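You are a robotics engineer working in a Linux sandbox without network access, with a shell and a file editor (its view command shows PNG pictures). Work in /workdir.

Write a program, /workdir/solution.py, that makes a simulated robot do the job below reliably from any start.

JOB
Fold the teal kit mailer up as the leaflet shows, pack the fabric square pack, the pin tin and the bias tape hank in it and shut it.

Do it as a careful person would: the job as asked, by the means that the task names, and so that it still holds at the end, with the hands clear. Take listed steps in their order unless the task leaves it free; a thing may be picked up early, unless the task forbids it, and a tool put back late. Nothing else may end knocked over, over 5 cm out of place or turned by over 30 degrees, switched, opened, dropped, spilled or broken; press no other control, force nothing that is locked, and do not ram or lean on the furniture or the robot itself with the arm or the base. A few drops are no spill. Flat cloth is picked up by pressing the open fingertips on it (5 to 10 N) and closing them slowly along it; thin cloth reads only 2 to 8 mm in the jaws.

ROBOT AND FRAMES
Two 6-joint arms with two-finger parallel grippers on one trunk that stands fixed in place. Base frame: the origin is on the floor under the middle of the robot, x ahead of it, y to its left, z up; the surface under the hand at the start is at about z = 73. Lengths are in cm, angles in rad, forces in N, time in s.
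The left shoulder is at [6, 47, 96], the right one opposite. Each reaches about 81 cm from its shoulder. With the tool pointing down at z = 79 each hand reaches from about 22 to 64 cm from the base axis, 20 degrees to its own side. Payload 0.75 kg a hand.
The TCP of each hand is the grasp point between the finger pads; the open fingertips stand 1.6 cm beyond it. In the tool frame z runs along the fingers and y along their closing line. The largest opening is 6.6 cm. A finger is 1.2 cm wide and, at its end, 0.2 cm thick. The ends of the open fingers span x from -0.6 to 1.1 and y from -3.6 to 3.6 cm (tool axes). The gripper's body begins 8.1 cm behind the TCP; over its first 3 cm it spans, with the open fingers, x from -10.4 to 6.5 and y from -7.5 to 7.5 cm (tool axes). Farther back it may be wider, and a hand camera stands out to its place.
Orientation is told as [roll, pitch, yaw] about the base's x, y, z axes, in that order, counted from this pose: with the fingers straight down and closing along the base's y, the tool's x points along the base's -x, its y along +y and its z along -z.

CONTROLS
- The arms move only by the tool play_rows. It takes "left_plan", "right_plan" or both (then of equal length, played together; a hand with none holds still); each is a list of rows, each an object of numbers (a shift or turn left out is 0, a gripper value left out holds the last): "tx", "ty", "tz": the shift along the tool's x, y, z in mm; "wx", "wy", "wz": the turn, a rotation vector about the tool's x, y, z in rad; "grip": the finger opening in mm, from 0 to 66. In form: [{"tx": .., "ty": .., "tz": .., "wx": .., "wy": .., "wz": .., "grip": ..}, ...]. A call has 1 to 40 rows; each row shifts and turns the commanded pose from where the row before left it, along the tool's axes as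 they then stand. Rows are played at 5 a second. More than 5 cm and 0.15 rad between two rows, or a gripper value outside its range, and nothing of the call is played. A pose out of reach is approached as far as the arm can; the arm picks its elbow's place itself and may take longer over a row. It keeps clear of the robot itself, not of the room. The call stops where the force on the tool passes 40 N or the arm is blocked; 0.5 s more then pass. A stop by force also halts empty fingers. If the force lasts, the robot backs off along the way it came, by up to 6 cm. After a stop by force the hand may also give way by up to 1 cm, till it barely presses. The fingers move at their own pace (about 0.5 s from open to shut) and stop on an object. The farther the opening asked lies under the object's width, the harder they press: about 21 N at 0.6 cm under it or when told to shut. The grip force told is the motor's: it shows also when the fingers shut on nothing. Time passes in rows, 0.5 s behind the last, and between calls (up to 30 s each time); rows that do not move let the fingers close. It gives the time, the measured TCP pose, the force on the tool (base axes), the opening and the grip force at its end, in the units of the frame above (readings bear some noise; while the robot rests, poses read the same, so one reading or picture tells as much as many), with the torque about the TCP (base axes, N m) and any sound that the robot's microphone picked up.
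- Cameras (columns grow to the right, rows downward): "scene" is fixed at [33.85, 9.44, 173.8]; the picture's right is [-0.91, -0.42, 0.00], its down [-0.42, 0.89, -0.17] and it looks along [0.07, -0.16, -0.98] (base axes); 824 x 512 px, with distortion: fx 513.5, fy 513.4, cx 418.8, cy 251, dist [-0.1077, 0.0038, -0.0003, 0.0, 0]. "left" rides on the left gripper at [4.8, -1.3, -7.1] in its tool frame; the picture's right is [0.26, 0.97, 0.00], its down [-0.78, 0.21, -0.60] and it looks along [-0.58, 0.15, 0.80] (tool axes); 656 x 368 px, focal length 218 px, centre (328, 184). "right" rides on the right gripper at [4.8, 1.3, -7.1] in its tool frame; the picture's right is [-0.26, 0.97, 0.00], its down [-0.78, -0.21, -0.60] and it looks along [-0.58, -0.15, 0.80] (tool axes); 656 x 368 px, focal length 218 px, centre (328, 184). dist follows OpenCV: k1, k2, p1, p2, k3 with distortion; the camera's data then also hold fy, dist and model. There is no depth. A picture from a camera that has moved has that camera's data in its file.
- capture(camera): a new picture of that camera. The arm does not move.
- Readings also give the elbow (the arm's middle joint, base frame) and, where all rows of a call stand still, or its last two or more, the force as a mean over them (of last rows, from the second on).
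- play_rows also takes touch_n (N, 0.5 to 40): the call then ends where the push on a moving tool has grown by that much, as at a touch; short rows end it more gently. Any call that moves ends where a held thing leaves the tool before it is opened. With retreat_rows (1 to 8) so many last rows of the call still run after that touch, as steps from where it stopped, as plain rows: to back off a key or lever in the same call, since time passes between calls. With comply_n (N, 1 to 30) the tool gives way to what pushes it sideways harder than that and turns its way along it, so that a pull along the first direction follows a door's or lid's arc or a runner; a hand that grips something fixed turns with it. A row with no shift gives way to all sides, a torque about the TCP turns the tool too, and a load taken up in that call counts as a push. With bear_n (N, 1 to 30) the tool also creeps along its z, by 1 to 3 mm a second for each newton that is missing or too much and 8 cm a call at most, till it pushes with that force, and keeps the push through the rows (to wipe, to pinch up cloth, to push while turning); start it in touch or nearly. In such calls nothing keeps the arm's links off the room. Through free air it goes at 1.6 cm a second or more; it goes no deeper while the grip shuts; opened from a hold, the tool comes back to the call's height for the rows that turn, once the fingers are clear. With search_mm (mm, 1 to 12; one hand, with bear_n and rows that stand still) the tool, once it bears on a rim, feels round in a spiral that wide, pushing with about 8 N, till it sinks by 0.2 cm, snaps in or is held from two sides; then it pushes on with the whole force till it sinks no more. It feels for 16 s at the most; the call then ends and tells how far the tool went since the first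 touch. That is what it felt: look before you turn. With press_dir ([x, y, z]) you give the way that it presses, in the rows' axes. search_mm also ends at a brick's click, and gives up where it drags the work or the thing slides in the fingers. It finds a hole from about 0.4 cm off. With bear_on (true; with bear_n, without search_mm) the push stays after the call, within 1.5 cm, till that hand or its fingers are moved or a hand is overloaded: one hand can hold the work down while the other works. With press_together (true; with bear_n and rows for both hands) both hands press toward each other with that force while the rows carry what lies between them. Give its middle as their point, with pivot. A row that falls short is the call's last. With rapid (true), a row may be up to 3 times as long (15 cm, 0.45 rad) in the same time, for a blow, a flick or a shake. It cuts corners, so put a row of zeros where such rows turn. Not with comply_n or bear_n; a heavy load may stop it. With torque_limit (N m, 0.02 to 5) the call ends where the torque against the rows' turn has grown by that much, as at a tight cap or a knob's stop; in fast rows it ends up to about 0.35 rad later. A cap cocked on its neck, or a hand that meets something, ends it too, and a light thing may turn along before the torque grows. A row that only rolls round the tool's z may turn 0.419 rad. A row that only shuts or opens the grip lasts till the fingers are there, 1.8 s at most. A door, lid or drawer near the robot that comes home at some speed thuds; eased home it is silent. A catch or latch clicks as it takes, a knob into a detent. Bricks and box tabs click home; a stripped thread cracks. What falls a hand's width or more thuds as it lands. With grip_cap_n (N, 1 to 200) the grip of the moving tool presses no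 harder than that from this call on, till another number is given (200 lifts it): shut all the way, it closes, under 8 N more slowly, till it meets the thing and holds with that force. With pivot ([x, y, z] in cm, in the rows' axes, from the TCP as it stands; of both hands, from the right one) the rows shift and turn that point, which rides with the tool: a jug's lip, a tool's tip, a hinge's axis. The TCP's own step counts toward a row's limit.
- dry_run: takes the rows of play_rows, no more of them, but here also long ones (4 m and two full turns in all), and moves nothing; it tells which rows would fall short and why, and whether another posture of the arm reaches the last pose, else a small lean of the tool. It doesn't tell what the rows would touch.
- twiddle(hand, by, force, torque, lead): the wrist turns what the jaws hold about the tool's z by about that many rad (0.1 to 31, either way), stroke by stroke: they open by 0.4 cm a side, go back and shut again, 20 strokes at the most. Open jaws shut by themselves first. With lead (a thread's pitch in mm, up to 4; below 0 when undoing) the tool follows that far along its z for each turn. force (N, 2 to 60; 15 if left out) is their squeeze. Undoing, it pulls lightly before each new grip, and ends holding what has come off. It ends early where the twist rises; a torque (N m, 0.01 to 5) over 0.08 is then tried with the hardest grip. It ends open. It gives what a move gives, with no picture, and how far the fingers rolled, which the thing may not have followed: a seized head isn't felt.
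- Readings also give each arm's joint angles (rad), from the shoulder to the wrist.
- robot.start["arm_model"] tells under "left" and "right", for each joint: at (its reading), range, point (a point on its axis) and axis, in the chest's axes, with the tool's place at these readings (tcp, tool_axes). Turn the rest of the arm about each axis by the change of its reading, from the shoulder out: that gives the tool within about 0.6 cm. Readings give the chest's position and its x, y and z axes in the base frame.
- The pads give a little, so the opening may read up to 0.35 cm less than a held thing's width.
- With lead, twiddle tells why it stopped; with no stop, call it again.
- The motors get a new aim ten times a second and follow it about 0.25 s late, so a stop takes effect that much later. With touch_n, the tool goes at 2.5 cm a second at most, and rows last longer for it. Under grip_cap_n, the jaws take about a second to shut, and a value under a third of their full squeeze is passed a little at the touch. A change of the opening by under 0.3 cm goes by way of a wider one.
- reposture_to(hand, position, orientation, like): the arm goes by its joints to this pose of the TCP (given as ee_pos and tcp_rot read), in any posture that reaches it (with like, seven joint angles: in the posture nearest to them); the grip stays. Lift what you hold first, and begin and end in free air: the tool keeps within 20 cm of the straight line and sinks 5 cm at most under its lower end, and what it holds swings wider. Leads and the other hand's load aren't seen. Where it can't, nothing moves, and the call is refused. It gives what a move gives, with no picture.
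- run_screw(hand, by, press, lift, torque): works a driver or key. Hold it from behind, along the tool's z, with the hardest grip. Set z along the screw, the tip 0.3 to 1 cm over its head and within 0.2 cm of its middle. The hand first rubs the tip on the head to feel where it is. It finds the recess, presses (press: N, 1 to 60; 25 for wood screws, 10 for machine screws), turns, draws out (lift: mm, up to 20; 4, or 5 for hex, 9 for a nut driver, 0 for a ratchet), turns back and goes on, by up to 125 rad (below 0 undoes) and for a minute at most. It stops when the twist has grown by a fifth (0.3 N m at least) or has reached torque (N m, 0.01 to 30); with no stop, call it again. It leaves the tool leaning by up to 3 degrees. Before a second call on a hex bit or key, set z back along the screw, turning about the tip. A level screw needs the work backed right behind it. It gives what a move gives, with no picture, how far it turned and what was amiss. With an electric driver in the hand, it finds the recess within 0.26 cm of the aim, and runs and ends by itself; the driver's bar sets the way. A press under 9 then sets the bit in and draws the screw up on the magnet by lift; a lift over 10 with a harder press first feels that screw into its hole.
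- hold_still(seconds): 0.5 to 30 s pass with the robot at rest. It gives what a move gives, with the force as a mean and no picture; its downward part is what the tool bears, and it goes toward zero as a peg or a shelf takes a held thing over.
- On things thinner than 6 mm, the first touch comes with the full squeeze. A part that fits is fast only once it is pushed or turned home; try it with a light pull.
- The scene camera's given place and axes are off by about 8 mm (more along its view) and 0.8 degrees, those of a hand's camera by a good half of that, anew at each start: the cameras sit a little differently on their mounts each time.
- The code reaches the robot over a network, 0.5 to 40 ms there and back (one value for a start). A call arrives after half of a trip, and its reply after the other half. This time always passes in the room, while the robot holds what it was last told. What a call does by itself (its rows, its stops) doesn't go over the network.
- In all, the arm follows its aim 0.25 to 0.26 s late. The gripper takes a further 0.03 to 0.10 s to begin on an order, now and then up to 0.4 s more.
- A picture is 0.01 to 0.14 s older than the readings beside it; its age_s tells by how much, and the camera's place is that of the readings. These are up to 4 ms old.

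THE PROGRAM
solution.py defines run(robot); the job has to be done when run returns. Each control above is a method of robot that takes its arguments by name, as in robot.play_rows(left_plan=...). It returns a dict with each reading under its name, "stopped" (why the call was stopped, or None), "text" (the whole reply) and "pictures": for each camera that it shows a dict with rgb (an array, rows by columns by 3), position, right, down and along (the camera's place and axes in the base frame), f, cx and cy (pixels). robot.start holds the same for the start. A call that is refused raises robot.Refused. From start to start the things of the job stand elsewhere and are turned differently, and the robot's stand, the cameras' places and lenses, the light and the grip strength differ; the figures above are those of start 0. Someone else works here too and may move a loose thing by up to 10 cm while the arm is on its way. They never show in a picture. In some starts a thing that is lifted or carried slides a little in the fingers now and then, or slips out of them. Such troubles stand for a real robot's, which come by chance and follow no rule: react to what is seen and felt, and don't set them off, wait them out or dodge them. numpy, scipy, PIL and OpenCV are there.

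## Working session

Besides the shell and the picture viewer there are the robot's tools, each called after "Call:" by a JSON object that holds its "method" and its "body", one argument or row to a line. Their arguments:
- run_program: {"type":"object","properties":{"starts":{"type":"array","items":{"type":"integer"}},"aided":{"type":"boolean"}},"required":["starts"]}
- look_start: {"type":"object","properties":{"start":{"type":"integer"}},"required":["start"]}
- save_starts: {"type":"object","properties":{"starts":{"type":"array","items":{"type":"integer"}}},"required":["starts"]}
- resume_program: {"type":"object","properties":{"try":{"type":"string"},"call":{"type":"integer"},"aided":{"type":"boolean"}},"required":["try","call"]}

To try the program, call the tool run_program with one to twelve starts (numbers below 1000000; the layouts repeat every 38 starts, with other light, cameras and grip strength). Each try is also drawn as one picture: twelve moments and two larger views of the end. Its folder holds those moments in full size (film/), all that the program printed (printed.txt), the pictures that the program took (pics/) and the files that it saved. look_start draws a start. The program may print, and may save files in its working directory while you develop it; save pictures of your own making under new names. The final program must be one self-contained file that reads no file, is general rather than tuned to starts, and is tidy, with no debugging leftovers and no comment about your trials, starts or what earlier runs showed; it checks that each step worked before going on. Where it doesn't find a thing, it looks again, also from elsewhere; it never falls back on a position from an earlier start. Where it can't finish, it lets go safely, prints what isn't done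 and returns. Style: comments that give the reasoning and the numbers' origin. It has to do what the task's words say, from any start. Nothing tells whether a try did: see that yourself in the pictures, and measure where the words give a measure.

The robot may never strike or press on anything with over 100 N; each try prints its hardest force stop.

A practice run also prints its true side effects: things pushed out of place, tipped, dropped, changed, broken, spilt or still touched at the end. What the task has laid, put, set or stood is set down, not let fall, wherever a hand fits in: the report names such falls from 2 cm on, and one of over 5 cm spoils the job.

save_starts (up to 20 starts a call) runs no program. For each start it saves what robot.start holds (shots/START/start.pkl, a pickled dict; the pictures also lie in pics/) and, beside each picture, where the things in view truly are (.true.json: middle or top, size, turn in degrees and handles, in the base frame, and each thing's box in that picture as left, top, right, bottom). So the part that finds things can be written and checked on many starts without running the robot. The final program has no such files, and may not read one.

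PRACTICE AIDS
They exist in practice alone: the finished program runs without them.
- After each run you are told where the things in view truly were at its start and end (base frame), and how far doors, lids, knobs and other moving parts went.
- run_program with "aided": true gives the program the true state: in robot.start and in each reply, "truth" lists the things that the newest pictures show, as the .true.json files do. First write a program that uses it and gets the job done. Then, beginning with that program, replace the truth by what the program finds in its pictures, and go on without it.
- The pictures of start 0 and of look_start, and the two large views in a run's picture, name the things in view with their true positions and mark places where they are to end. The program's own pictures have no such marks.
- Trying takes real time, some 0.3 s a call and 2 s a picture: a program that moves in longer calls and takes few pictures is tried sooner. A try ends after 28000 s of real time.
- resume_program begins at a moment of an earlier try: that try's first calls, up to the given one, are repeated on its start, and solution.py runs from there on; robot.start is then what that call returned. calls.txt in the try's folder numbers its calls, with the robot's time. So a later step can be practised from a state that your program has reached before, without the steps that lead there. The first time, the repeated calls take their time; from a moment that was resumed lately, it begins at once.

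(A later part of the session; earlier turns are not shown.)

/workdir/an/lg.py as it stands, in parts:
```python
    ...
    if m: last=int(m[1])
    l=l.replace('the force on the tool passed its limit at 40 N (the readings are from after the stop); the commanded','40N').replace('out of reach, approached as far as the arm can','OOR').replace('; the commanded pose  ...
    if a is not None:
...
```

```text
truly, at the end (base frame, cm): teal kit mailer middle [37.9, -8.3, 73.1], turned -91.0 degrees; fabric square pack middle [39.4, -3.0, 74.1], turned -1.0 degrees; teal kit mailer inside top [38.3, -8.3, 73.3], turned -91.0 degrees; pin tin middle [39.0, -8.4, 74.1], turned -11.0 degrees; bias tape hank middle [38.1, -14.1, 74.1], turned -7.0 degrees; mailer flap middle [35.1, -55.2, 75.5], turned to -0.0 degrees (shut 0.0, open 135.0); teal kit mailer right lid wing middle [39.0, -16.9, 83.6], turned to 79.9 degrees (shut 90.0, open 0.0); teal kit mailer right wall top middle [37.8, -17.3, 79.5], turned to 81.9 degrees (shut 90.0, open 0.0); teal kit mailer right front ear middle [34.6, -17.3, 76.2], turned to 89.5 degrees (shut 90.0, open 0.0); teal kit mailer right outer wall middle [37.8, -17.7, 76.3], turned to 89.6 degrees (shut 90.0, open 0.0); teal kit mailer right inner wall middle [37.8, -17.0, 76.4], turned to 97.4 degrees (shut 90.0, open 0.0); teal kit mailer tuck flap middle [37.0, -8.3, 91.3], turned to 26.4 degrees (shut 90.0, open 0.0); padded mailer middle [51.1, -58.4, 73.7], turned 79.0 degrees; teal kit mailer lid middle [41.3, -8.4, 84.5], turned to 22.2 degrees (shut 90.0, open 0.0); teal kit mailer front wall middle [32.3, -8.2, 76.3], turned to 89.4 degrees (shut 90.0, open 0.0); teal kit mailer back wall middle [43.5, -8.4, 76.3], turned to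 91.0 degrees (shut 90.0, open 0.0)
truly, parts that move: teal kit mailer back wall turns from 90 (shut) to 0 (open) degrees: -0 at the start, -0.1 to 91.2 on the way, 91 at the end; teal kit mailer right back ear turns from 90 (shut) to 0 (open) degrees: 0 at the start, -1 to 134.1 on the way, 89.5 at the end; teal kit mailer right outer wall turns from 90 (shut) to 0 (open) degrees: -0 at the start, -0.1 to 90.4 on the way, 89.6 at the end; teal kit mailer left inner wall turns from 90 (shut) to 0 (open) degrees: 0 at the start, -2.9 to 110.6 on the way, 97.4 at the end; teal kit mailer right wall top turns from 90 (shut) to 0 (open) degrees: 0 at the start, -3.4 to 96.5 on the way, 81.9 at the end; teal kit mailer left wall top turns from 90 (shut) to 0 (open) degrees: 0 at the start, -3.6 to 98.2 on the way, 81.9 at the end; teal kit mailer lid turns from 90 (shut) to 0 (open) degrees: -0 at the start, -9.1 to 50.6 on the way, 22.2 at the end; teal kit mailer right lid wing turns from 90 (shut) to 0 (open) degrees: 0 at the start, -5 to 95.6 on the way, 79.9 at the end
Setback: the mailer has moved
Setback: the right hand has no hold of the tuck flap
Setback: the right hand has no hold of the tuck flap
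Setback: the right hand has no hold of the tuck flap
Setback: the right hand has no hold of the tuck flap
Setback: the right hand has no hold of the tuck flap
 0 1x2 2x2 3x4 4 5x2 6(179reach 182reach) 7 8 9 10 11 12 13 14 15 16 17 18 19 20 21x8 NOT DONE shut the lid

start 22: the program ran to its end; ended at 1241 s after 485 calls; force stops 0; side effects: mailer was pushed out of place; picture: runs/081_start22/film.png
truly, at the start (base frame, cm): teal kit mailer middle [31.7, -7.5, 73.1], turned -110.0 degrees; fabric square pack middle [59.8, 18.3, 74.2], turned 80.0 degrees; teal kit mailer inside top [32.0, -7.6, 73.3], turned -110.0 degrees; pin tin middle [52.3, 20.6, 74.2], turned 71.0 degrees; bias tape hank middle [44.9, 21.7, 74.2], turned 79.0 degrees; teal kit mailer front wall middle [23.4, -4.4, 73.1], turned to 0.0 degrees (shut 90.0, open 0.0); teal kit mailer left front ear middle [27.5, 6.3, 73.1], turned to -0.0 degrees (shut 90.0, open 0.0); teal kit mailer left outer wall middle [36.0, 4.3, 73.1], turned to -0.0 degrees (shut 90.0, open 0.0); notions tray middle [52.5, 20.1, 73.6], turned 76.0 degrees; teal kit mailer back wall middle [39.9, -10.5, 73.1], turned to -0.0 degrees (shut 90.0, open 0.0); teal kit mailer right front ear middle [19.5, -15.3, 73.1], turned to -0.0 degrees (shut 90.0, open 0.0); teal kit mailer right outer wall middle [27.3, -19.2, 73.1], turned to -0.0 degrees (shut 90.0, open 0.0); teal kit mailer left inner wall middle [38.4, 10.8, 73.1], turned to 0.0 degrees (shut 90.0, open 0.0); teal kit mailer left wall top middle [37.2, 7.5, 73.1], turned to 0.0 degrees (shut 90.0, open 0.0); teal kit mailer left back ear middle [43.8, 0.3, 73.1], turned to 0.0 degrees (shut 90.0, open 0.0); teal kit mailer right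 wall top middle [26.1, -22.5, 73.1], turned to 0.0 degrees (shut 90.0, open 0.0)
truly, at the end (base frame, cm): teal kit mailer middle [35.2, -3.3, 73.1], turned -101.0 degrees; mailer flap middle [51.0, -53.8, 75.5], turned to 0.0 degrees (shut 0.0, open 135.0); teal kit mailer right wall top middle [33.4, -12.2, 79.5], turned to 80.5 degrees (shut 90.0, open 0.0); teal kit mailer right outer wall middle [33.4, -12.5, 76.3], turned to 89.6 degrees (shut 90.0, open 0.0); teal kit mailer right front ear middle [30.2, -11.5, 76.3], turned to 89.5 degrees (shut 90.0, open 0.0); teal kit mailer right inner wall middle [33.5, -11.8, 76.5], turned to 98.8 degrees (shut 90.0, open 0.0); notions tray middle [52.5, 20.1, 73.6], turned 76.0 degrees; teal kit mailer left wall top middle [36.9, 5.5, 79.5], turned to 80.7 degrees (shut 90.0, open 0.0); teal kit mailer left front ear middle [33.6, 6.2, 76.3], turned to 89.5 degrees (shut 90.0, open 0.0); teal kit mailer lid middle [35.2, -3.3, 79.2], turned to 91.2 degrees (shut 90.0, open 0.0); teal kit mailer left outer wall middle [37.0, 5.8, 76.3], turned to 89.6 degrees (shut 90.0, open 0.0); teal kit mailer left inner wall middle [36.8, 5.2, 76.5], turned to 98.6 degrees (shut 90.0, open 0.0); teal kit mailer left lid wing middle [36.9, 4.7, 76.9], turned to 89.0 degrees (shut 90.0, open 0.0)
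truly, parts that move: teal kit mailer front wall turns from 90 (shut) to 0 (open) degrees: 0 at the start, 0 to 146.4 on the way, 86.2 at the end; teal kit mailer left front ear turns from 90 (shut) to 0 (open) degrees: -0 at the start, -23.3 to 140.2 on the way, 89.5 at the end; teal kit mailer left outer wall turns from 90 (shut) to 0 (open) degrees: -0 at the start, -2.1 to 90.5 on the way, 89.6 at the end; teal kit mailer back wall turns from 90 (shut) to 0 (open) degrees: -0 at the start, -0.1 to 91.2 on the way, 91.2 at the end; teal kit mailer right front ear turns from 90 (shut) to 0 (open) degrees: -0 at the start, -23.3 to 139.4 on the way, 89.5 at the end; teal kit mailer right outer wall turns from 90 (shut) to 0 (open) degrees: -0 at the start, -0.1 to 90.4 on the way, 89.6 at the end; teal kit mailer left inner wall turns from 90 (shut) to 0 (open) degrees: 0 at the start, -4.7 to 111 on the way, 98.6 at the end; teal kit mailer left wall top turns from 90 (shut) to 0 (open) degrees: 0 at the start, -3.5 to 99.1 on the way, 80.7 at the end
 0(5pose1.4,0.2,-1.1) 1x2 2x2 3x3 4 5x2 6 7 8 9 10 11 12 13 14 15 16 17 18(390pose1.3,-0.6,-0.5) 19(406pose1.3,-0.7,-0.5) 20 21x3(429pose1.4,-0.3,-2.5 444pose1.3,-0.4,-0.0) DONE
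```

```bash
cd /workdir; for s in 16 37 1 30; do echo "# $s"; grep -v -E "park|back_off" runs/081_start$s/log.txt | tail -5 | sed 's/the force on the tool passed.*one/40N/; s/out of reach, approached as far as the arm can/OOR/' | cut -c1-170; done; echo; grep -E "lift:" runs/081_start12/log.txt | awk '$1>52 && $1<82' | cut -c1-110 | head -22
```

```text
# 16
31 let_go:1118 r -0.4,-3.6,6.2 e -0.1,0.2,-0.1 F -0,-1,-4 g6.19 
32 lift:1217 r 0.2,17.0,3.1 e 0.4,0.0,1.0 F -5,-10,2 g6.19 right hand OOR: row 20 (row 20: joint 2 at its end (1 is at the shoulder); short by 0.8 cm and 0. 
33 lift:1218 LOOK r(0.95,0.00) ok 33.2,-12.5,6.3 err -0.3,0.4,0.3 
34 lift:1219 r 0.2,16.9,2.6 e 0.0,0.0,0.0 F 4,5,2 g6.19 right hand OOR: row 1 (row 1: joint 2 at its end (1 is at the shoulder); short by 2.6 cm and 0.07 
36 let_go:1118 l 0.7,55.5,28.6 e 0.1,-0.0,0.0 F -0,1,-6 g6.61 
# 37
39 let_go:1118 r 2.6,-7.7,6.2 e -0.1,0.3,-0.1 F -1,1,-5 g6.22 
40 lift:1217 r 0.1,16.7,2.5 e 0.3,-0.2,0.3 F 1,2,2 g6.22 right hand OOR: row 22 (row 22: the arm would meet the robot's body; short by 0.4 cm and 0.0 rad) 
41 lift:1218 LOOK r(0.95,0.00) ok 31.2,-21.6,16.1 err 0.1,0.5,-0.9 
42 lift:1219 r 0.0,16.1,2.3 e 0.0,0.0,0.0 F 2,1,3 g6.22 right hand OOR: row 1 (row 1: the arm would meet the robot's body; short by 2.3 cm and 0.017 rad) 
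44 let_go:1118 l 14.4,62.8,28.6 e -0.1,-0.1,-0.1 F 0,2,-4 g6.61 
# 1
81 lift:1217 r -0.1,-16.8,2.1 e -0.1,0.2,-0.1 F 2,2,4 g6.58 
82 lift:1218 LOOK r(0.96,0.00) ok 30.4,-14.3,-4.5 err 0.3,0.6,0.5 
83 lift:1219 r -0.0,-16.7,1.2 e -0.0,0.1,-0.0 F 1,2,3 g6.58 
84 lift:1220 r 0.0,-16.8,0.8 e 0.0,0.0,0.0 F -2,-0,2 g6.60 stopped in row 8 (right hand): the force on the tool passed its limit at 40 N (the readings are from after the 
86 let_go:1118 l -7.0,57.1,28.9 e 0.0,0.1,0.3 F 1,-1,-5 g6.63 
# 30
64 lift:1217 r -0.1,-16.9,2.4 e -0.1,0.1,0.2 F 2,2,5 g6.53 
65 lift:1218 LOOK r(0.98,0.00) ok 35.6,-28.5,-20.8 err -0.1,0.2,-0.8 
66 lift:1219 r 0.1,-16.9,1.3 e 0.1,0.0,0.0 F -5,-3,5 g6.53 
67 lift:1220 r 0.3,-16.6,0.4 e 0.0,0.0,0.0 F -1,0,4 g6.62 stopped in row 13 (right hand): the force on the tool passed its limit at 40 N (the readings are from after the 
69 let_go:1118 l -32.2,63.8,29.3 e 0.1,-0.0,0.2 F -1,1,-6 g6.61 

53 lift:1227 r -0.1,16.0,0.6 e -0.1,0.1,0.2 F -1,-3,16 g5.24 |37.8,-17.8,2.0,0.1,0.0| LI=40 
54 lift:1230 r -0.9,14.3,5.2 e -0.2,0.0,0.1 F 8,10,-4 g6.60 |37.8,-18.0,2.0,0.1,0.0| LI=33 
56 lift:1231 LOOK s(0.77,0.01) r(0.96,0.00) ok 37.6,-17.5,2.4 err -0.2,0.5,0.4 [LI=34] 
57 lift:1217 r -0.0,-16.7,2.3 e -0.0,0.3,0.1 F 1,1,5 g6.60 
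58 lift:1218 LOOK r(0.97,0.00) ok 37.8,-17.7,2.7 err -0.0,0.3,0.7 
59 lift:1219 r 0.1,-16.8,1.4 e 0.1,0.0,0.2 F -7,-0,4 g6.60 
60 lift:1220 r 0.4,-16.8,0.5 e 0.3,-1.1,0.2 F 4,-6,30 g6.60 
61 lift:1222 r 0.4,-16.8,0.5 e 0.3,-1.1,0.2 F 0,-7,28 g6.54 
62 lift:1227 r -0.7,-15.9,-0.9 e -0.7,-0.3,-1.2 F 7,4,-6 g0.02 |37.4,-18.5,2.0,0.0,0.0| 
63 lift:1230 r -0.1,-13.1,4.6 e -0.1,0.2,-0.2 F -1,-1,-6 g6.55 |38.1,-15.9,2.0,0.1,0.0| 
65 lift:1231 LOOK s(0.83,0.00) r(0.97,0.01) ok 37.9,-15.7,2.3 err -0.2,0.2,0.3 [RI=0] 
66 lift:1217 r -0.2,-17.2,2.1 e -0.2,-0.2,-0.1 F 2,1,4 g6.55 
67 lift:1218 LOOK r(0.97,0.00) ok 38.0,-15.5,2.2 err -0.1,0.4,0.2 
68 lift:1219 r 0.1,-16.9,1.1 e 0.1,0.0,-0.1 F -7,-2,4 g6.55 
69 lift:1220 r 0.4,-16.7,0.6 e 0.3,-1.0,0.3 F 3,-6,29 g6.61 
70 lift:1222 r 0.3,-16.8,0.6 e 0.2,-1.1,0.3 F -4,-8,28 g6.44 
71 lift:1227 r -0.4,-15.9,-0.7 e -0.5,-0.2,-1.0 F 6,4,-6 g0.06 |37.9,-16.4,2.0,0.1,0.0| 
72 lift:1230 r 0.1,-13.4,5.0 e 0.1,0.1,0.2 F -1,-1,-6 g6.62 |38.4,-14.2,2.0,0.1,0.0| 
74 lift:1231 LOOK s(0.83,0.00) r(0.97,0.00) ok 38.2,-14.1,2.1 err -0.2,0.1,0.1 [RI=0] 
75 lift:1217 r -0.0,-17.2,2.3 e -0.0,-0.3,0.1 F 2,1,3 g6.62 
76 lift:1218 LOOK r(0.97,0.00) ok 38.3,-13.9,2.0 err -0.1,0.3,-0.0 
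77 lift:1219 r 0.1,-16.8,1.3 e 0.1,0.1,0.0 F -6,-2,5 g6.62 
```

```bash
cd /workdir && ls && wc -l src/*.py && cat src/a_geom.py src/b_model.py
```

```text
an
build.py
dev
exp
pics
runs
shots
solution.py
src
src_080
src_old
start0
tmp
   132 src/a_geom.py
   101 src/b_model.py
   288 src/c_vision.py
   109 src/d_arms.py
   182 src/e_plan.py
   182 src/f_rig.py
   162 src/g_hands.py
   286 src/h_fold.py
   186 src/i_pack.py
   128 src/j_shut.py
   132 src/k_main.py
   101 src/x_dev.py
  1989 total
import copy
import re
from contextlib import suppress
from dataclasses import dataclass, field, replace
from functools import partial
from itertools import product

import cv2
import numpy as np
from scipy.ndimage import map_coordinates
from scipy.spatial.distance import cdist
from scipy.spatial.transform import Rotation

# ---------------------------------------------------------------- geometry

X, Y, Z = np.eye(3)
SIDES = {'left': 1, 'right': -1}
OTHER = {'left': 'right', 'right': 'left'}


def vec(*numbers):
    return np.array(numbers, float)


def unit(v):
    return v / np.linalg.norm(v)


def sind(degrees):
    return np.sin(np.radians(degrees))


def cosd(degrees):
    return np.cos(np.radians(degrees))


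def spin(rotvec):
    """Rotation matrix of a rotation vector (rad)."""
    return cv2.Rodrigues(np.array(rotvec, float))[0]


def turn(axis, degrees):
    return spin(np.radians(degrees) * axis)


def rotvec_of(matrix):
    return Rotation.from_matrix(matrix).as_rotvec()


def attitude(yaw=0, du=0, dv=0):
    """Tool axes: fingers down and closing along the second axis, turned by yaw,
    then leaned so that the hand's body moves du and dv degrees along the first two axes."""
    return spin(np.radians([-dv, du, 0])) @ turn(Z, yaw) @ np.diag([-1., 1., -1.])


# ---------------------------------------------------------------- arm kinematics

# Link sizes as robot.start['arm_model'] gives them (cm). The model's third joint is a dummy.
UPPER_ARM, FOREARM, HAND = vec(5.955, 0, 30), 30., 20.
# The usable ranges. Near the straight elbow (0.196) and wrist (0) small moves need wild joint turns,
# and the shoulder keeps 0.05 in reserve for pressing.
JOINT_LOW = vec(-3., -1.8, .55, -3., .27, -3.)
JOINT_HIGH = vec(3., 1.17, 3.05, 3., 2.15, 3.)
JOINT_RESERVE, LONGEST_SPAN = .08, 59.3
LINK_TO_TOOL = np.array([[0, 0, 1.], [0, 1, 0], [-1, 0, 0]])


def shoulder(side):
    return vec(6, 47 * SIDES[side], 96)


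def read_joints(side, reading):
    """The six joint angles, signed so that both arms share one model."""
    q = np.array(reading[side + '_joint angles'])[[0, 1, 3, 4, 5, 6]]
    return q * [-1, 1, 1, -1, 1, -1] if side == 'left' else q


def forward(side, q):
    """TCP, tool axes, and a point on and the direction of each joint's axis."""
    base = spin(q[0] * Z)
    upper = base @ spin(q[1] * Y)
    fore = upper @ spin((q[2] - np.pi / 2) * Y)
    rolled = fore @ spin(q[3] * X)
    hand = rolled @ spin(q[4] * Y)
    top = shoulder(side)
    elbow = top + upper @ UPPER_ARM
    wrist = elbow + FOREARM * fore[:, 0]
    points = np.array([top, top, elbow, wrist, wrist, wrist])
    axes = np.array([Z, base[:, 1], base[:, 1], fore[:, 0], rolled[:, 1], hand[:, 0]])
    return wrist + HAND * hand[:, 0], hand @ spin(q[5] * X) @ LINK_TO_TOOL, points, axes


def rotated(a, b, angle):
    return a * np.cos(angle) - b * np.sin(angle), a * np.sin(angle) + b * np.cos(angle)


def inverse(side, tcp, axes, near=None):
    """Joint angles for one tool pose or many; of the wrist's two solutions the one closer to near."""
    x, y, z = (tcp - HAND * axes[..., 2] - shoulder(side)).T
    upper = np.linalg.norm(UPPER_ARM)
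    span = np.clip(np.sqrt(x * x + y * y + z * z), 1, upper + FOREARM - 1e-3)
    azimuth, slope = np.arctan2(y, x), np.arctan2(z, np.hypot(x, y))
    upper_slope = slope + np.arccos((upper ** 2 + span ** 2 - FOREARM ** 2) / (2 * upper * span))
    fore_slope = slope - np.arccos((FOREARM ** 2 + span ** 2 - upper ** 2) / (2 * FOREARM * span))

    def in_forearm(direction):
        x, y, z = direction.T
        x, y = rotated(x, y, -azimuth)
        x, z = rotated(x, z, -fore_slope)
        return x, y, z

    x, y, z = in_forearm(axes[..., 2])
    pitch, roll = np.arctan2(np.hypot(y, z), x), np.arctan2(y, -z)
    x, y, z = in_forearm(axes[..., 1])
    y, z = rotated(y, z, -roll)
    z, x = rotated(z, x, -pitch)
    lift = np.arctan2(UPPER_ARM[2], UPPER_ARM[0]) - upper_slope
    q = vec(azimuth, lift, np.pi / 2 - fore_slope - lift, roll, pitch, np.arctan2(z, y)).T
    if near is None:
        return q
    flipped = q * [1, 1, 1, 1, -1, 1] + [0, 0, 0, np.pi, 0, np.pi]
    return min((near + (k - near + np.pi) % (2 * np.pi) - np.pi for k in (q, flipped)),
               key=lambda k: np.abs(k - near).sum())


def overreach(side, tcp, axes):
    """By how much each joint (in 0.1 rad) and the arm's span (cm) pass their limits; below 0 there is room."""
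    q = inverse(side, tcp, axes)
    stretch = np.linalg.norm(tcp - HAND * axes[..., 2] - shoulder(side), axis=-1, keepdims=True) - LONGEST_SPAN
    return np.concatenate([10 * (JOINT_RESERVE - np.minimum(q - JOINT_LOW, JOINT_HIGH - q)), stretch], -1)


# ---------------------------------------------------------------- the mailer's shape

# Mailer frame: origin on the table under the middle of the base, u toward the lid, v to the left.
# The outlines (cm) were measured on the flat blank. The creases lie in the card's middle plane.
TABLE_Z, CARD = 73., .3


class Panel:
    def __init__(self, name, parent, hinge, outward, outline):
        self.name, self.parent = name, parent
        self.hinge, self.outward = vec(*hinge, CARD / 2), vec(*outward, 0)
        self.axis = np.cross(self.outward, Z)  # a positive angle folds the panel up
        corners = np.array([(u, v, CARD / 2) for u, v in outline])
        if np.cross(corners[1] - corners[0], corners[2] - corners[1])[2] < 0:
            corners = corners[::-1]
        self.corners = corners
        self.edges = np.roll(corners, -1, 0) - corners
        self.normals = np.array([unit(np.cross(edge, Z)) for edge in self.edges])

    def on_crease(self, *points):
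        return self.parent and all(abs((p - self.hinge) @ self.outward) < .01 for p in points)


def make_panels():
    def both(half):
        return half + [(u, -v) for u, v in reversed(half)]

    panels = [Panel('base', None, (0, 0), (1, 0), both([(-5.65, 9.3), (5.65, 9.3)])),
              Panel('front', 'base', (-5.65, 0), (-1, 0), both([(-11.85, 9), (-5.65, 9)])),
              Panel('back', 'base', (5.65, 0), (1, 0), both([(5.65, 9), (12, 9)])),
              Panel('lid', 'back', (12, 0), (1, 0), both([(12, 8.2), (23.05, 8.2)])),
              Panel('tuck', 'lid', (23.05, 0), (1, 0),
                    both([(23.05, 7.75), (26.55, 7.75), (27.65, 7.45), (28.45, 6.65), (28.75, 5.55)]))]
    for side, s in SIDES.items():
        for name, parent, crease, outline in (
                ('front ear', 'front', 9, [(-11.65, 9), (-11.52, 11.65), (-10.17, 14.13),
                                           (-6.35, 14.13), (-6, 13.8), (-6, 9)]),
                ('back ear', 'back', 9, [(11.75, 9), (11.6, 11.7), (10.2, 14.13),
                                         (6.35, 14.13), (6, 13.8), (6, 9)]),
                ('outer', 'base', 9.3, [(-5.77, 9.3), (-5.77, 15.65), (5.77, 15.65), (5.77, 9.3)]),
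                ('top', side + ' outer', 15.65, [(-5.35, 15.65), (-5.33, 16.4), (5.33, 16.4), (5.35, 15.65)]),
                ('inner', side + ' top', 16.4, [(-5.33, 16.4), (-5.02, 22.37), (5.02, 22.37), (5.33, 16.4)]),
                ('wing', 'lid', 8.2, [(12.25, 8.2), (12.7, 9.6), (13.4, 10.7), (14.4, 11.7), (15.6, 12.65),
                                      (17, 13.57), (20.5, 13.57), (22.38, 8.2)])):
            panels.append(Panel(f'{side} {name}', parent, (0, s * crease), (0, s), [(u, s * v) for u, v in outline]))
    return panels


PANELS = make_panels()
INDEX = {panel.name: i for i, panel in enumerate(PANELS)}


def lineage(i):
    """The panel's number and those of all panels between it and the base."""
    return [i] + lineage(INDEX[PANELS[i].parent]) if i else []


CARRIED_BY = np.array([[j in lineage(i) for j in range(len(PANELS))] for i in range(len(PANELS))])


def edge_samples(step=.4):
    """Points on all cut edges and creases: panel, place, outward normal, and whether it is a cut."""
    samples = []
    for i, panel in enumerate(PANELS):
        children = [p for p in PANELS if p.parent == panel.name]
        for start, edge, normal in zip(panel.corners, panel.edges, panel.normals):
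            if any(child.on_crease(start, start + edge) for child in children):
                continue
            count = max(1, int(np.linalg.norm(edge) / step))
            for point in start + np.outer((np.arange(count) + .5) / count, edge):
                in_notch = point[0] < -11 and abs(point[1]) < 1.3
                on_tab = abs(point[1]) > 22.3 and 1.8 < abs(point[0]) < 4.1
                if panel.on_crease(start, start + edge):
                    samples += [(i, point, normal, False), (i, point, -normal, False)]
                elif not in_notch and not on_tab:
                    samples.append((i, point, normal, True))
    return [np.array(column) for column in zip(*samples)]


def place_panels(origin, axes, angles):
    """Rotation and shift that take each panel from the flat blank to its place."""
    rotations, shifts = [axes], [origin]
    for panel, angle in zip(PANELS[1:], angles[1:]):
        parent = INDEX[panel.parent]
        rotation = rotations[parent] @ turn(panel.axis, angle)
        rotations.append(rotation)
        shifts.append(shifts[parent] + (rotations[parent] - rotation) @ panel.hinge)
    return np.array(rotations), np.array(shifts)


def cast_rays(placed, eye, points, grow=0.):
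    """For each panel and point: where the ray from the eye meets the panel (1 = at the point), or inf."""
    hits = []
    for panel, rotation, shift in zip(PANELS, *placed):
        start, ways = (eye - shift) @ rotation, (points - eye) @ rotation
        t = (CARD / 2 - start[2]) / (ways[:, 2] + 1e-12)
        beyond = (start + t[:, None] * ways) @ panel.normals.T - (panel.corners * panel.normals).sum(1)
        hits.append(np.where((t > 0) & (beyond.max(1) < grow), t, np.inf))
    return np.array(hits)
```

```bash
cd /workdir && cat src/c_vision.py src/d_arms.py
```

```text
# ---------------------------------------------------------------- seeing

def table_colour(rgb):
    """In a picture from the start, the table is the largest thing that is bright in all three colours."""
    dimmest = rgb.min(2)
    return np.median(rgb[(dimmest >= np.percentile(dimmest, 80)) & (dimmest <= np.percentile(dimmest, 95))], 0)


class View:
    """One picture with its camera's data, white-balanced on the table's colour in that camera."""

    def __init__(self, name, reply, white, loaded=False):
        self.name, self.data, self.loaded = name, reply['pictures'][name], loaded
        self.eye = np.array(self.data['position'], float)
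        axes = np.stack([self.data[k] for k in ('right', 'down', 'along')], 1)
        self.axes = Rotation.from_matrix(axes).as_matrix()
        self.joints = read_joints(name, reply) if name in SIDES else None
        rgb = np.float32(self.data['rgb'] / white)
        # The table's brightness varies by a fifth from picture to picture, and some show none of it. It is cream.
        table = rgb[rgb.min(2) > np.maximum(.88 * rgb.max(2), .6)]
        self.rgb = rgb / np.float32(np.percentile(table, 70, 0) if len(table) > 5000 else 1) * np.float32([1, .97, .88])
        red, green, blue = cv2.GaussianBlur(self.rgb, (0, 0), .6).transpose(2, 0, 1)
        yellowness, redness = (green - blue) / (green + blue + .1), (red - green) / (red + green + .1)
        # Each threshold lies half-way between the thing's colour under glare and that of the table or the wood.
        self.masks = {'yellow': (yellowness > .24) & (redness > .02), 'red': (redness > .12) & (yellowness < .09),
                      'blue': (yellowness < -.14) & (blue > .3)}
        self.teal = (green - red) / (green + red + .15) * ~self.masks['blue']  # 0.3 on the card, else under 0.05
        self.red = red
        # 1 on card, -1 on the table, 0 on what may hide either: the dark robot and the coloured things.
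        self.votes = np.float32(self.teal > .15) - ((self.teal < .08) & (red > .6) & (blue > .5))

    def pixels(self, pose, points):
        """Pixel coordinates and depth of points, seen from the pose (axes, eye)."""
        local = (points - pose[1]) @ pose[0]
        depth = local[..., 2]
        x, y = (local[..., k] / np.maximum(depth, .5) for k in (0, 1))
        data = self.data
        if 'dist' in data:
            k1, k2, p1, p2, k3 = data['dist']
            r2 = np.minimum(x * x + y * y, 1.5)
            radial = 1 + k1 * r2 + k2 * r2 ** 2 + k3 * r2 ** 3
            x, y = (x * radial + 2 * p1 * x * y + p2 * (r2 + 2 * x * x),
                    y * radial + 2 * p2 * x * y + p1 * (r2 + 2 * y * y))
        return np.stack([data['cx'] + data['f'] * x, data['cy'] + data.get('fy', data['f']) * y], -1) - .5, depth

    def sample(self, image, pixels, outside=0.):
        return map_coordinates(image, [pixels[..., 1], pixels[..., 0]], order=1, cval=outside)

    def find_edges(self, pixels, normals, reach):
        """Along each normal, the offset (px) of the sharpest step from teal to something lighter."""
        steps = np.arange(-np.ceil(reach.max()) - 2, np.ceil(reach.max()) + 2.1, .5)
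        lines = pixels[:, None] + steps[None, :, None] * normals[:, None]
        teal, red = self.sample(self.teal, lines, np.nan), self.sample(self.red, lines, np.nan)
        lighter = (red[:, 8:] > red[:, :-8] + .05) & (red[:, 8:] > .36)  # the fingers are darker than 0.36
        drop = np.where(lighter & (teal[:, :-8] > .15), teal[:, :-8] - teal[:, 8:], 0)
        drop *= np.clip(1.2 - .5 * (steps[4:-4] / reach[:, None]) ** 2, 0, 1) * (np.abs(steps[4:-4]) <= reach[:, None])
        best, rows = drop.argmax(1), np.arange(len(pixels))
        # Blur mixes colours linearly, so the edge lies where green minus red is at half height.
        window = self.sample(self.rgb[..., 1] - self.rgb[..., 0], lines[rows[:, None], best[:, None] + np.arange(9)])
        share = np.clip((window - window[:, -1:]) / np.maximum(window[:, :1] - window[:, -1:], 1e-3), 0, 1)
        return steps[best] + .5 * (share.sum(1) - .5), drop[rows, best] > .13


class Tracker:
    """Kalman filter over all that the pictures of the mailer tell.

    The motors' readings are off by a constant angle in each joint, which puts the fingertips
    up to 1 cm from where they are read, and the cameras sit askew. The blank's outline is known,
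    so each picture of it corrects these errors along with its own pose and crease angles.
    Lengths are in cm and angles in degrees.
    """
    JOINTS = {'right': slice(0, 6), 'left': slice(6, 12)}
    MOUNT = {'right': slice(12, 18), 'left': slice(18, 24), 'scene': slice(24, 30)}
    JITTER = slice(30, 36)  # what one picture's camera pose has beyond the model
    POSE = slice(36, 42)    # x, y, z, roll, pitch, yaw of the mailer
    PLACE = [36, 37, 41]    # of these, the three that change as it slides
    CREASES = 42            # then one angle for each panel

    def __init__(self):
        hand_mount, scene_mount = [.3] * 3 + [.3] * 3, [.8] * 3 + [1.2] * 3
        spread = [1.6] * 12 + hand_mount * 2 + scene_mount + [0] * 6 + [0, 0, .01, .02, .02, 0] + [.1] * len(PANELS)
        self.cov = np.diag(np.square(spread)) + 1e-8 * np.eye(len(spread))
        self.state = np.zeros(len(spread))
        self.state[self.POSE] = 33, -15, TABLE_Z, 0, 0, 0
        self.samples, self.free = edge_samples(), np.ones(len(PANELS), bool)

    def offsets(self, side):
        return np.radians(self.state[self.JOINTS[side]])

    def frame(self, state=None):
        pose = (self.state if state is None else state)[self.POSE]
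        return pose[:3].copy(), turn(Z, pose[5]) @ turn(Y, pose[4]) @ turn(X, pose[3])

    def pose(self):
        return self.state[self.PLACE]

    def angle(self, name):
        return self.state[self.CREASES + INDEX[name]]

    def angles(self):
        return self.state[self.CREASES:].copy()

    def placed(self, state=None):
        state = self.state if state is None else state
        return place_panels(*self.frame(state), state[self.CREASES:])

    def reset(self, i, value, spread):
        self.state[i] = value
        self.cov[i, :] = self.cov[:, i] = 0
        self.cov[i, i] = spread ** 2

    def expect(self, folds, spread):
        for name, angle in folds.items():
            self.reset(self.CREASES + INDEX[name], angle, spread)

    def lock(self, folds):
        self.expect(folds, .1)
        self.free[[INDEX[name] for name in folds]] = False

    def loosen(self, slip):
        """The mailer may have slid this far, and its bent creases may have crept."""
        self.cov[self.PLACE, self.PLACE] += np.square([slip, slip, 5 * slip])
        bent = self.CREASES + np.flatnonzero(self.free & (np.abs(self.angles()) > 5))
        self.cov[bent, bent] += .5

    def camera(self, view, state=None):
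        """The camera's true axes and place, and the axes of the joints that carry it."""
        state = self.state if state is None else state
        axes, eye, joints = view.axes, view.eye, None
        if view.name in SIDES:
            tcp, tool = forward(view.name, view.joints)[:2]
            true_tcp, true_tool, *joints = forward(view.name, view.joints + np.radians(state[self.JOINTS[view.name]]))
            axes, eye = true_tool @ tool.T @ axes, true_tcp + true_tool @ tool.T @ (eye - tcp)
        error = state[self.MOUNT[view.name]] + state[self.JITTER]
        return axes @ spin(np.radians(error[:3])), eye + axes @ error[3:], joints

    def visible_edges(self, view, state, cuts=False):
        """The samples at which the picture should show teal ending, or else a cut edge's brown line:
        panel, flat point, and the flat ways outward and along."""
        axes, eye, _ = self.camera(view, state)
        placed = self.placed(state)
        owner, flat, normal, cut = self.samples
        rotation, shift = placed[0][owner], placed[1][owner]
        sight = flat - np.einsum('nji,nj->ni', rotation, eye - shift)
        distance = np.linalg.norm(sight, axis=1)
        sight /= distance[:, None]
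        along = np.cross(Z, normal)
        across = np.cross(along, sight)
        across /= np.linalg.norm(across, axis=1)[:, None] + 1e-9
        across *= np.where((across * normal).sum(1) < 0, -1, 1)[:, None]
        # Only the card's faces are teal, its cut edges are brown. A crease is rounded.
        flat = flat + (0 if cuts else CARD / 2) * np.where(cut[:, None], -np.sign(sight[:, 2:]) * Z, across)
        points = np.einsum('nij,nj->ni', rotation, flat) + shift
        outward = np.einsum('nij,nj->ni', rotation, across)
        hits = cast_rays(placed, eye, points, .15)
        hits[owner, np.arange(len(owner))] = np.inf
        hidden = hits.min(0) < 1 - .5 / distance
        pixel = distance / view.data['f']
        clear = np.isinf(cast_rays(placed, eye, points + outward * (.2 + 2 * pixel)[:, None], .1).min(0))
        brown = cut * -(sight * normal).sum(1) * CARD / pixel  # how many pixels wide
        shows = brown > .9 if cuts else (clear | (brown > 2.2)) & (~cut | (np.abs(sight[:, 2]) > .12))
        pixels, depth = view.pixels((axes, eye), points)
        inside = (depth > 3) & (pixels > 4).all(1) & (pixels < np.array(view.teal.shape[::-1]) - 5).all(1)
        keep = inside & ~hidden & shows & (np.abs((sight * along).sum(1)) < .95)
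        return owner[keep], flat[keep], across[keep], along[keep]

    def predict(self, view, state, owner, flat, across, along):
        """Pixels and picture normals of edge samples, and how the state moves them along those normals."""
        axes, eye, joints = self.camera(view, state)
        rotations, shifts = self.placed(state)
        points, across, along = (np.einsum('nij,nj->ni', rotations[owner], k) for k in (flat, across, along))
        points = points + shifts[owner]
        pixels = view.pixels((axes, eye), points)[0]
        slope = np.stack([view.pixels((axes, eye), points + .01 * k)[0] - pixels for k in (X, Y, Z)], 2) / .01
        normals = np.einsum('nij,nj->ni', slope, along)[:, ::-1] * [1, -1]
        normals /= np.linalg.norm(normals, axis=1)[:, None]
        normals *= np.sign(np.einsum('ni,nij,nj->n', normals, slope, across))[:, None]
        pull = np.einsum('ni,nij->nj', normals, slope)
        moment = np.cross(points, pull)

        def swing(pivots, directions):
            return np.radians(moment @ directions.T - pull @ np.cross(directions, pivots).T)

        jacobian = np.zeros((len(points), len(state)))
        jacobian[:, self.MOUNT[view.name]] = jacobian[:, self.JITTER] = -np.hstack([swing(eye, axes.T), pull @ axes])
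        if joints:
            jacobian[:, self.JOINTS[view.name]] = -swing(*joints)
        jacobian[:, self.POSE] = np.hstack([pull, swing(shifts[0], rotations[0].T)])
        pivots = np.einsum('nij,nj->ni', rotations, [p.hinge for p in PANELS]) + shifts
        directions = np.einsum('nij,nj->ni', rotations, [p.axis for p in PANELS])
        jacobian[:, self.CREASES:] = swing(pivots, directions) * CARRIED_BY[owner]
        return pixels, normals, jacobian

    def align(self, view, reaches):
        """Fit the state to the edges found within each reach (px) in turn.
        Returns how many fit, their share of those found, the state and its covariance."""
        state, cov, information = self.state.copy(), self.cov, np.linalg.inv(self.cov)
        fitting = found = np.zeros(0, bool)
        for widest in reaches:
            edges = self.visible_edges(view, state)
            if len(edges[0]) < 20:
                return 0, 0., state, cov
            pixels, normals, jacobian = self.predict(view, state, *edges)
            reach = np.minimum(3 + 2.5 * np.sqrt((jacobian @ self.cov * jacobian).sum(1)), widest)
            offset, found = view.find_edges(pixels, normals, reach)
            target = pixels + offset[:, None] * normals
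            for _ in range(3):
                pixels, normals, jacobian = self.predict(view, state, *edges)
                miss = ((target - pixels) * normals).sum(1)
                # Neighbouring samples share their errors, so each counts as a third of a measurement.
                noise = np.hypot(reach / 5, .03 * np.linalg.norm(jacobian[:, self.POSE][:, :3], axis=1))
                weight = found / (1 + (miss / noise) ** 2) / (3 * noise ** 2)
                cov = np.linalg.inv(information + jacobian.T @ (weight[:, None] * jacobian))
                state = state + cov @ (jacobian.T @ (weight * miss) + information @ (self.state - state))
            fitting = found & (np.abs(miss) < 1.5 * noise)
        return fitting.sum(), fitting.sum() / max(found.sum(), 1), state, cov

    def update(self, view):
        """Take in a picture, and return how many edge samples fit."""
        for i, spread in zip(range(self.JITTER.start, self.JITTER.stop), [.12] * 3 + [.04] * 3):
            self.reset(i, 0, spread * (5 if view.loaded else 1))  # an arm that presses bends past its readings
        fits = [self.align(view, (40, 25, 15, 9, 5, 3, 3))]
        if fits[0][1] < .85:  # a wide search may have caught the wrong edges
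            fits.append(self.align(view, (9, 7, 5, 3, 3)))
        count, share, state, cov = max(fits, key=lambda fit: fit[0])
        if count >= 20 and share > .5:
            self.state, self.cov = state, cov
            self.state[self.JITTER] = 0
        return count

    def cut_lines(self, view):
        """Where card lies behind card, only the brown cut edges tell how a panel stands. Counts those
        that show as a line between teal and teal, less those in whose place there is plain teal."""
        edges = self.visible_edges(view, self.state, cuts=True)
        if not len(edges[0]):
            return 0
        pixels, normals, jacobian = self.predict(view, self.state, *edges)
        reach = 3.5 + .4 * np.linalg.norm(jacobian[:, self.POSE][:, :3], axis=1)
        teal = view.sample(view.teal, pixels[:, None] + np.linspace(-reach, reach, 21).T[..., None] * normals[:, None])
        ground = np.minimum(teal[:, 0], teal[:, -1])
        return ((ground > .15) * np.where(teal[:, 4:-4].min(1) < .7 * ground, 1, -1)).sum()

    def outlines(self, state):
        return [panel.corners @ rotation.T + shift for panel, rotation, shift in zip(PANELS, *self.placed(state))]

    def search_pose(self, view, yaws):
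        """Find the mailer anywhere on the table by its silhouette in a picture from above."""
        cell, low, size = .5, vec(-10, -85), (260, 260)
        axes, eye, _ = self.camera(view)
        grid = np.dstack([low + cell * np.indices(size).transpose(1, 2, 0), np.full(size, TABLE_Z)])
        votes = view.sample(view.votes, view.pixels((axes, eye), grid)[0])
        best = (-np.inf,)
        for yaw in yaws:
            state = self.state.copy()
            state[self.PLACE[2]] = yaw
            shadows = [(eye + (c - eye) * (eye[2] - TABLE_Z) / (eye[2] - c[:, 2:]))[:, :2] for c in self.outlines(state)]
            corner, far = np.vstack(shadows).min(0), np.vstack(shadows).max(0)
            shape = np.zeros(((far - corner) / cell + 2).astype(int), np.float32)
            for shadow in shadows:
                cv2.fillConvexPoly(shape, ((shadow - corner)[:, ::-1] / cell * 16).astype(np.int32), 1, shift=4)
            scores = cv2.matchTemplate(votes, shape, cv2.TM_CCORR)
            place = low + cell * np.array(np.unravel_index(scores.argmax(), scores.shape))
            best = max(best, (scores.max(), *(self.pose()[:2] + place - corner), yaw))
        for i, value, spread in zip(self.PLACE, best[1:], (1.5, 1.5, 4.)):
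            self.reset(i, value, spread)

    def agreement(self, view):
        """The pixels of card and of table within the mailer's silhouette, as shares of all card in the picture."""
        pose, shape = self.camera(view)[:2], np.zeros(view.teal.shape, np.uint8)
        for corners in self.outlines(self.state):
            # Part of a panel may lie behind a hand's camera, so the outline is taken point by point.
            pixels, depth = view.pixels(pose, np.linspace(corners, np.roll(corners, 1, 0), 20).reshape(-1, 3))
            if (depth > 1).sum() > 2:
                cv2.fillConvexPoly(shape, cv2.convexHull((pixels[depth > 1] * 16).astype(np.int32)), 1, shift=4)
        within, card = view.votes[shape > 0], (view.votes > 0).sum() + 1000
        return (within > 0).sum() / card, (within < 0).sum() / card

    def patches(self, view, mask, frame, half, cell, gap):
        """A mask's patches as points in the first two axes of a frame. Parts under gap apart count as one."""
        grid = np.indices(np.int32(2 * vec(*half) / cell)).transpose(1, 2, 0) * cell - half
        pixels, depth = view.pixels(self.camera(view)[:2], frame[0] + grid @ frame[1][:, :2].T)
        marked = np.uint8((view.sample(np.float32(mask), pixels) > .5) & (depth > 2))
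        marked = cv2.morphologyEx(marked, cv2.MORPH_OPEN, np.ones((3, 3), np.uint8))
        disc = cv2.getStructuringElement(cv2.MORPH_ELLIPSE, (int(gap / cell) | 1,) * 2)
        count, labels = cv2.connectedComponents(cv2.dilate(marked, disc))
        return [grid[labels * marked == k] for k in range(1, count)]


# ---------------------------------------------------------------- moving

TIP = vec(.4, 0, 1.48)  # the middle between the fingertips' ends, as the hand cameras and touches show it
OPEN, SHUT = 6.6, 0.

# The soft joints, fitted to readings of free moves: how far each sags (rad) under a unit of the
# arm's own weight, its friction's dead band (rad), and how far it gives (rad per N cm).
SAG = vec(0, 8.4, 5.7, 28.6, 15.9, 25.7) / 1000
DEAD_BAND, DEAD_BAND_PER_SAG = vec(4.5, 0, 8.1, 3, 3.2, 7) / 1000, vec(0, .66, .15, 0, 0, 0)
GIVE = vec(5.5, 4.6, 4.6, 18, 15, 40) / 1e5


class Setback(Exception):
    """A step has gone wrong. It may be tried again after a fresh look."""


@dataclass
class Way:
    """A waypoint in the mailer's frame for the tool point `at`. Axes and grip (cm) left out stay as they are."""
    point: tuple
    axes: np.ndarray = None
    grip: float = None
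    at: tuple = tuple(TIP)
    push: tuple = (0, 0, 0)                    # the force (N) that the point is to exert there
    folds: dict = field(default_factory=dict)  # crease angles that will have changed by then
    touching: tuple = ()                       # panels that may lie against the working finger
    slack: float = 30.                         # by how many degrees the planner may readily turn the hand
    loose: bool = False                        # whether it may also shift the point

    def __post_init__(self):
        self.point, self.at, self.push = vec(*self.point), vec(*self.at), vec(*self.push)

    def but(self, **changes):
        return replace(self, **changes)

    def tcp(self):
        return self.point - self.axes @ self.at


class Arm:
    """Turns true tool poses into rows, making up for reading errors, sag and friction."""

    def __init__(self, side, reading, tracker):
        self.side, self.tracker = side, tracker
        self.read = self.goal = read_joints(side, reading)  # where the joints are, and are meant to be
        self.lag, self.push, self.grip = np.zeros(6), np.zeros(3), OPEN
        self.aim = self.goal - self.sag(self.goal)          # what the controller is believed to be told
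        self.hold, self.load = None, 0.                     # how it holds the mailer; the radius of what it carries

    def pose(self, joints=None):
        """True TCP and tool axes at these readings (by default the ones meant)."""
        return forward(self.side, (self.goal if joints is None else joints) + self.tracker.offsets(self.side))[:2]

    def sag(self, joints):
        _, tool, points, axes = forward(self.side, joints)
        levers = (np.outer([1.81, 1.81, 0, 0, 0, 0], points[2] - points[1])
                  + np.outer([1.28, 1.28, 1.28, 0, 0, 0], points[3] - points[2]) + tool @ vec(-1.5, 0, 10))
        return SAG * (axes * np.cross(levers, -Z)).sum(1) / 30

    def expand(self, ways, frame, step):
        """Even steps through the waypoints: TCP, axes, grip and push, in the base frame."""
        origin, basis = frame
        (tcp, axes), push, grip, steps, joints = self.pose(), self.push, self.grip, [], self.goal
        for way in ways:
            start, end = tcp + axes @ way.at, origin + basis @ way.point
            twist = np.zeros(3) if way.axes is None else rotvec_of(axes.T @ basis @ way.axes)
            grip = grip if way.grip is None else way.grip
            last = axes @ spin(twist)
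            before, joints = joints, inverse(self.side, end - last @ way.at, last, joints)
            count = int(np.ceil(max(np.linalg.norm(end - start) / step - .05, np.linalg.norm(twist) / .115, .5,
                                    np.linalg.norm(basis @ way.push - push) / 4, np.abs(joints - before).max() / .2)))
            for share in np.arange(1, count + 1) / count:
                now = axes @ spin(share * twist)
                steps.append((start + share * (end - start) - now @ way.at, now, grip,
                              push + share * (basis @ way.push - push)))
            tcp, axes, _, push = steps[-1]
        return steps

    def row(self, tcp, axes, grip, push):
        offsets = self.tracker.offsets(self.side)
        goal = inverse(self.side, tcp, axes, self.goal + offsets) - offsets
        sag = self.sag(goal)
        band = DEAD_BAND + DEAD_BAND_PER_SAG * np.abs(sag)
        # A joint trails by its dead band. At a reversal the command crosses that band six times as fast as
        # the joint is to move, so it neither dwells there nor jumps back and forth.
        _, _, points, joint_axes = forward(self.side, goal)
        levers = GIVE[:, None] * np.cross(joint_axes, tcp + axes @ TIP - points)
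        lag = np.clip(self.lag - 6 * (goal - self.goal + levers @ (push - self.push)), -band, band)
        give = levers @ push
        aim = goal - sag - lag + give
        (old, old_axes), (new, new_axes) = forward(self.side, self.aim)[:2], forward(self.side, aim)[:2]
        shift, twist = old_axes.T @ (new - old) * 10, rotvec_of(old_axes.T @ new_axes)
        excess = max(np.linalg.norm(shift) / 49, np.linalg.norm(twist) / .148)
        if excess > 1:  # over the limits of a row: the next one makes up for the rest
            shift, twist = shift / excess, twist / excess
            aim = inverse(self.side, old + old_axes @ shift / 10, old_axes @ spin(twist), aim)
        self.goal, self.aim, self.lag, self.push, self.grip = goal, aim, lag, push, grip
        return dict(zip(('tx', 'ty', 'tz', 'wx', 'wy', 'wz', 'grip'), map(float, (*shift, *twist, grip * 10))))

    def relax(self):
        """Mean to be just where the arm is, pushing nowhere, with every joint in the middle of its dead band."""
        self.goal, self.lag, self.push = self.read, np.zeros(6), np.zeros(3)

    def error(self):
        """Where the fingertips are, less where they are meant to be."""
        (tcp, axes), (goal, goal_axes) = self.pose(self.read), self.pose()
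        return tcp - goal + (axes - goal_axes) @ TIP
```

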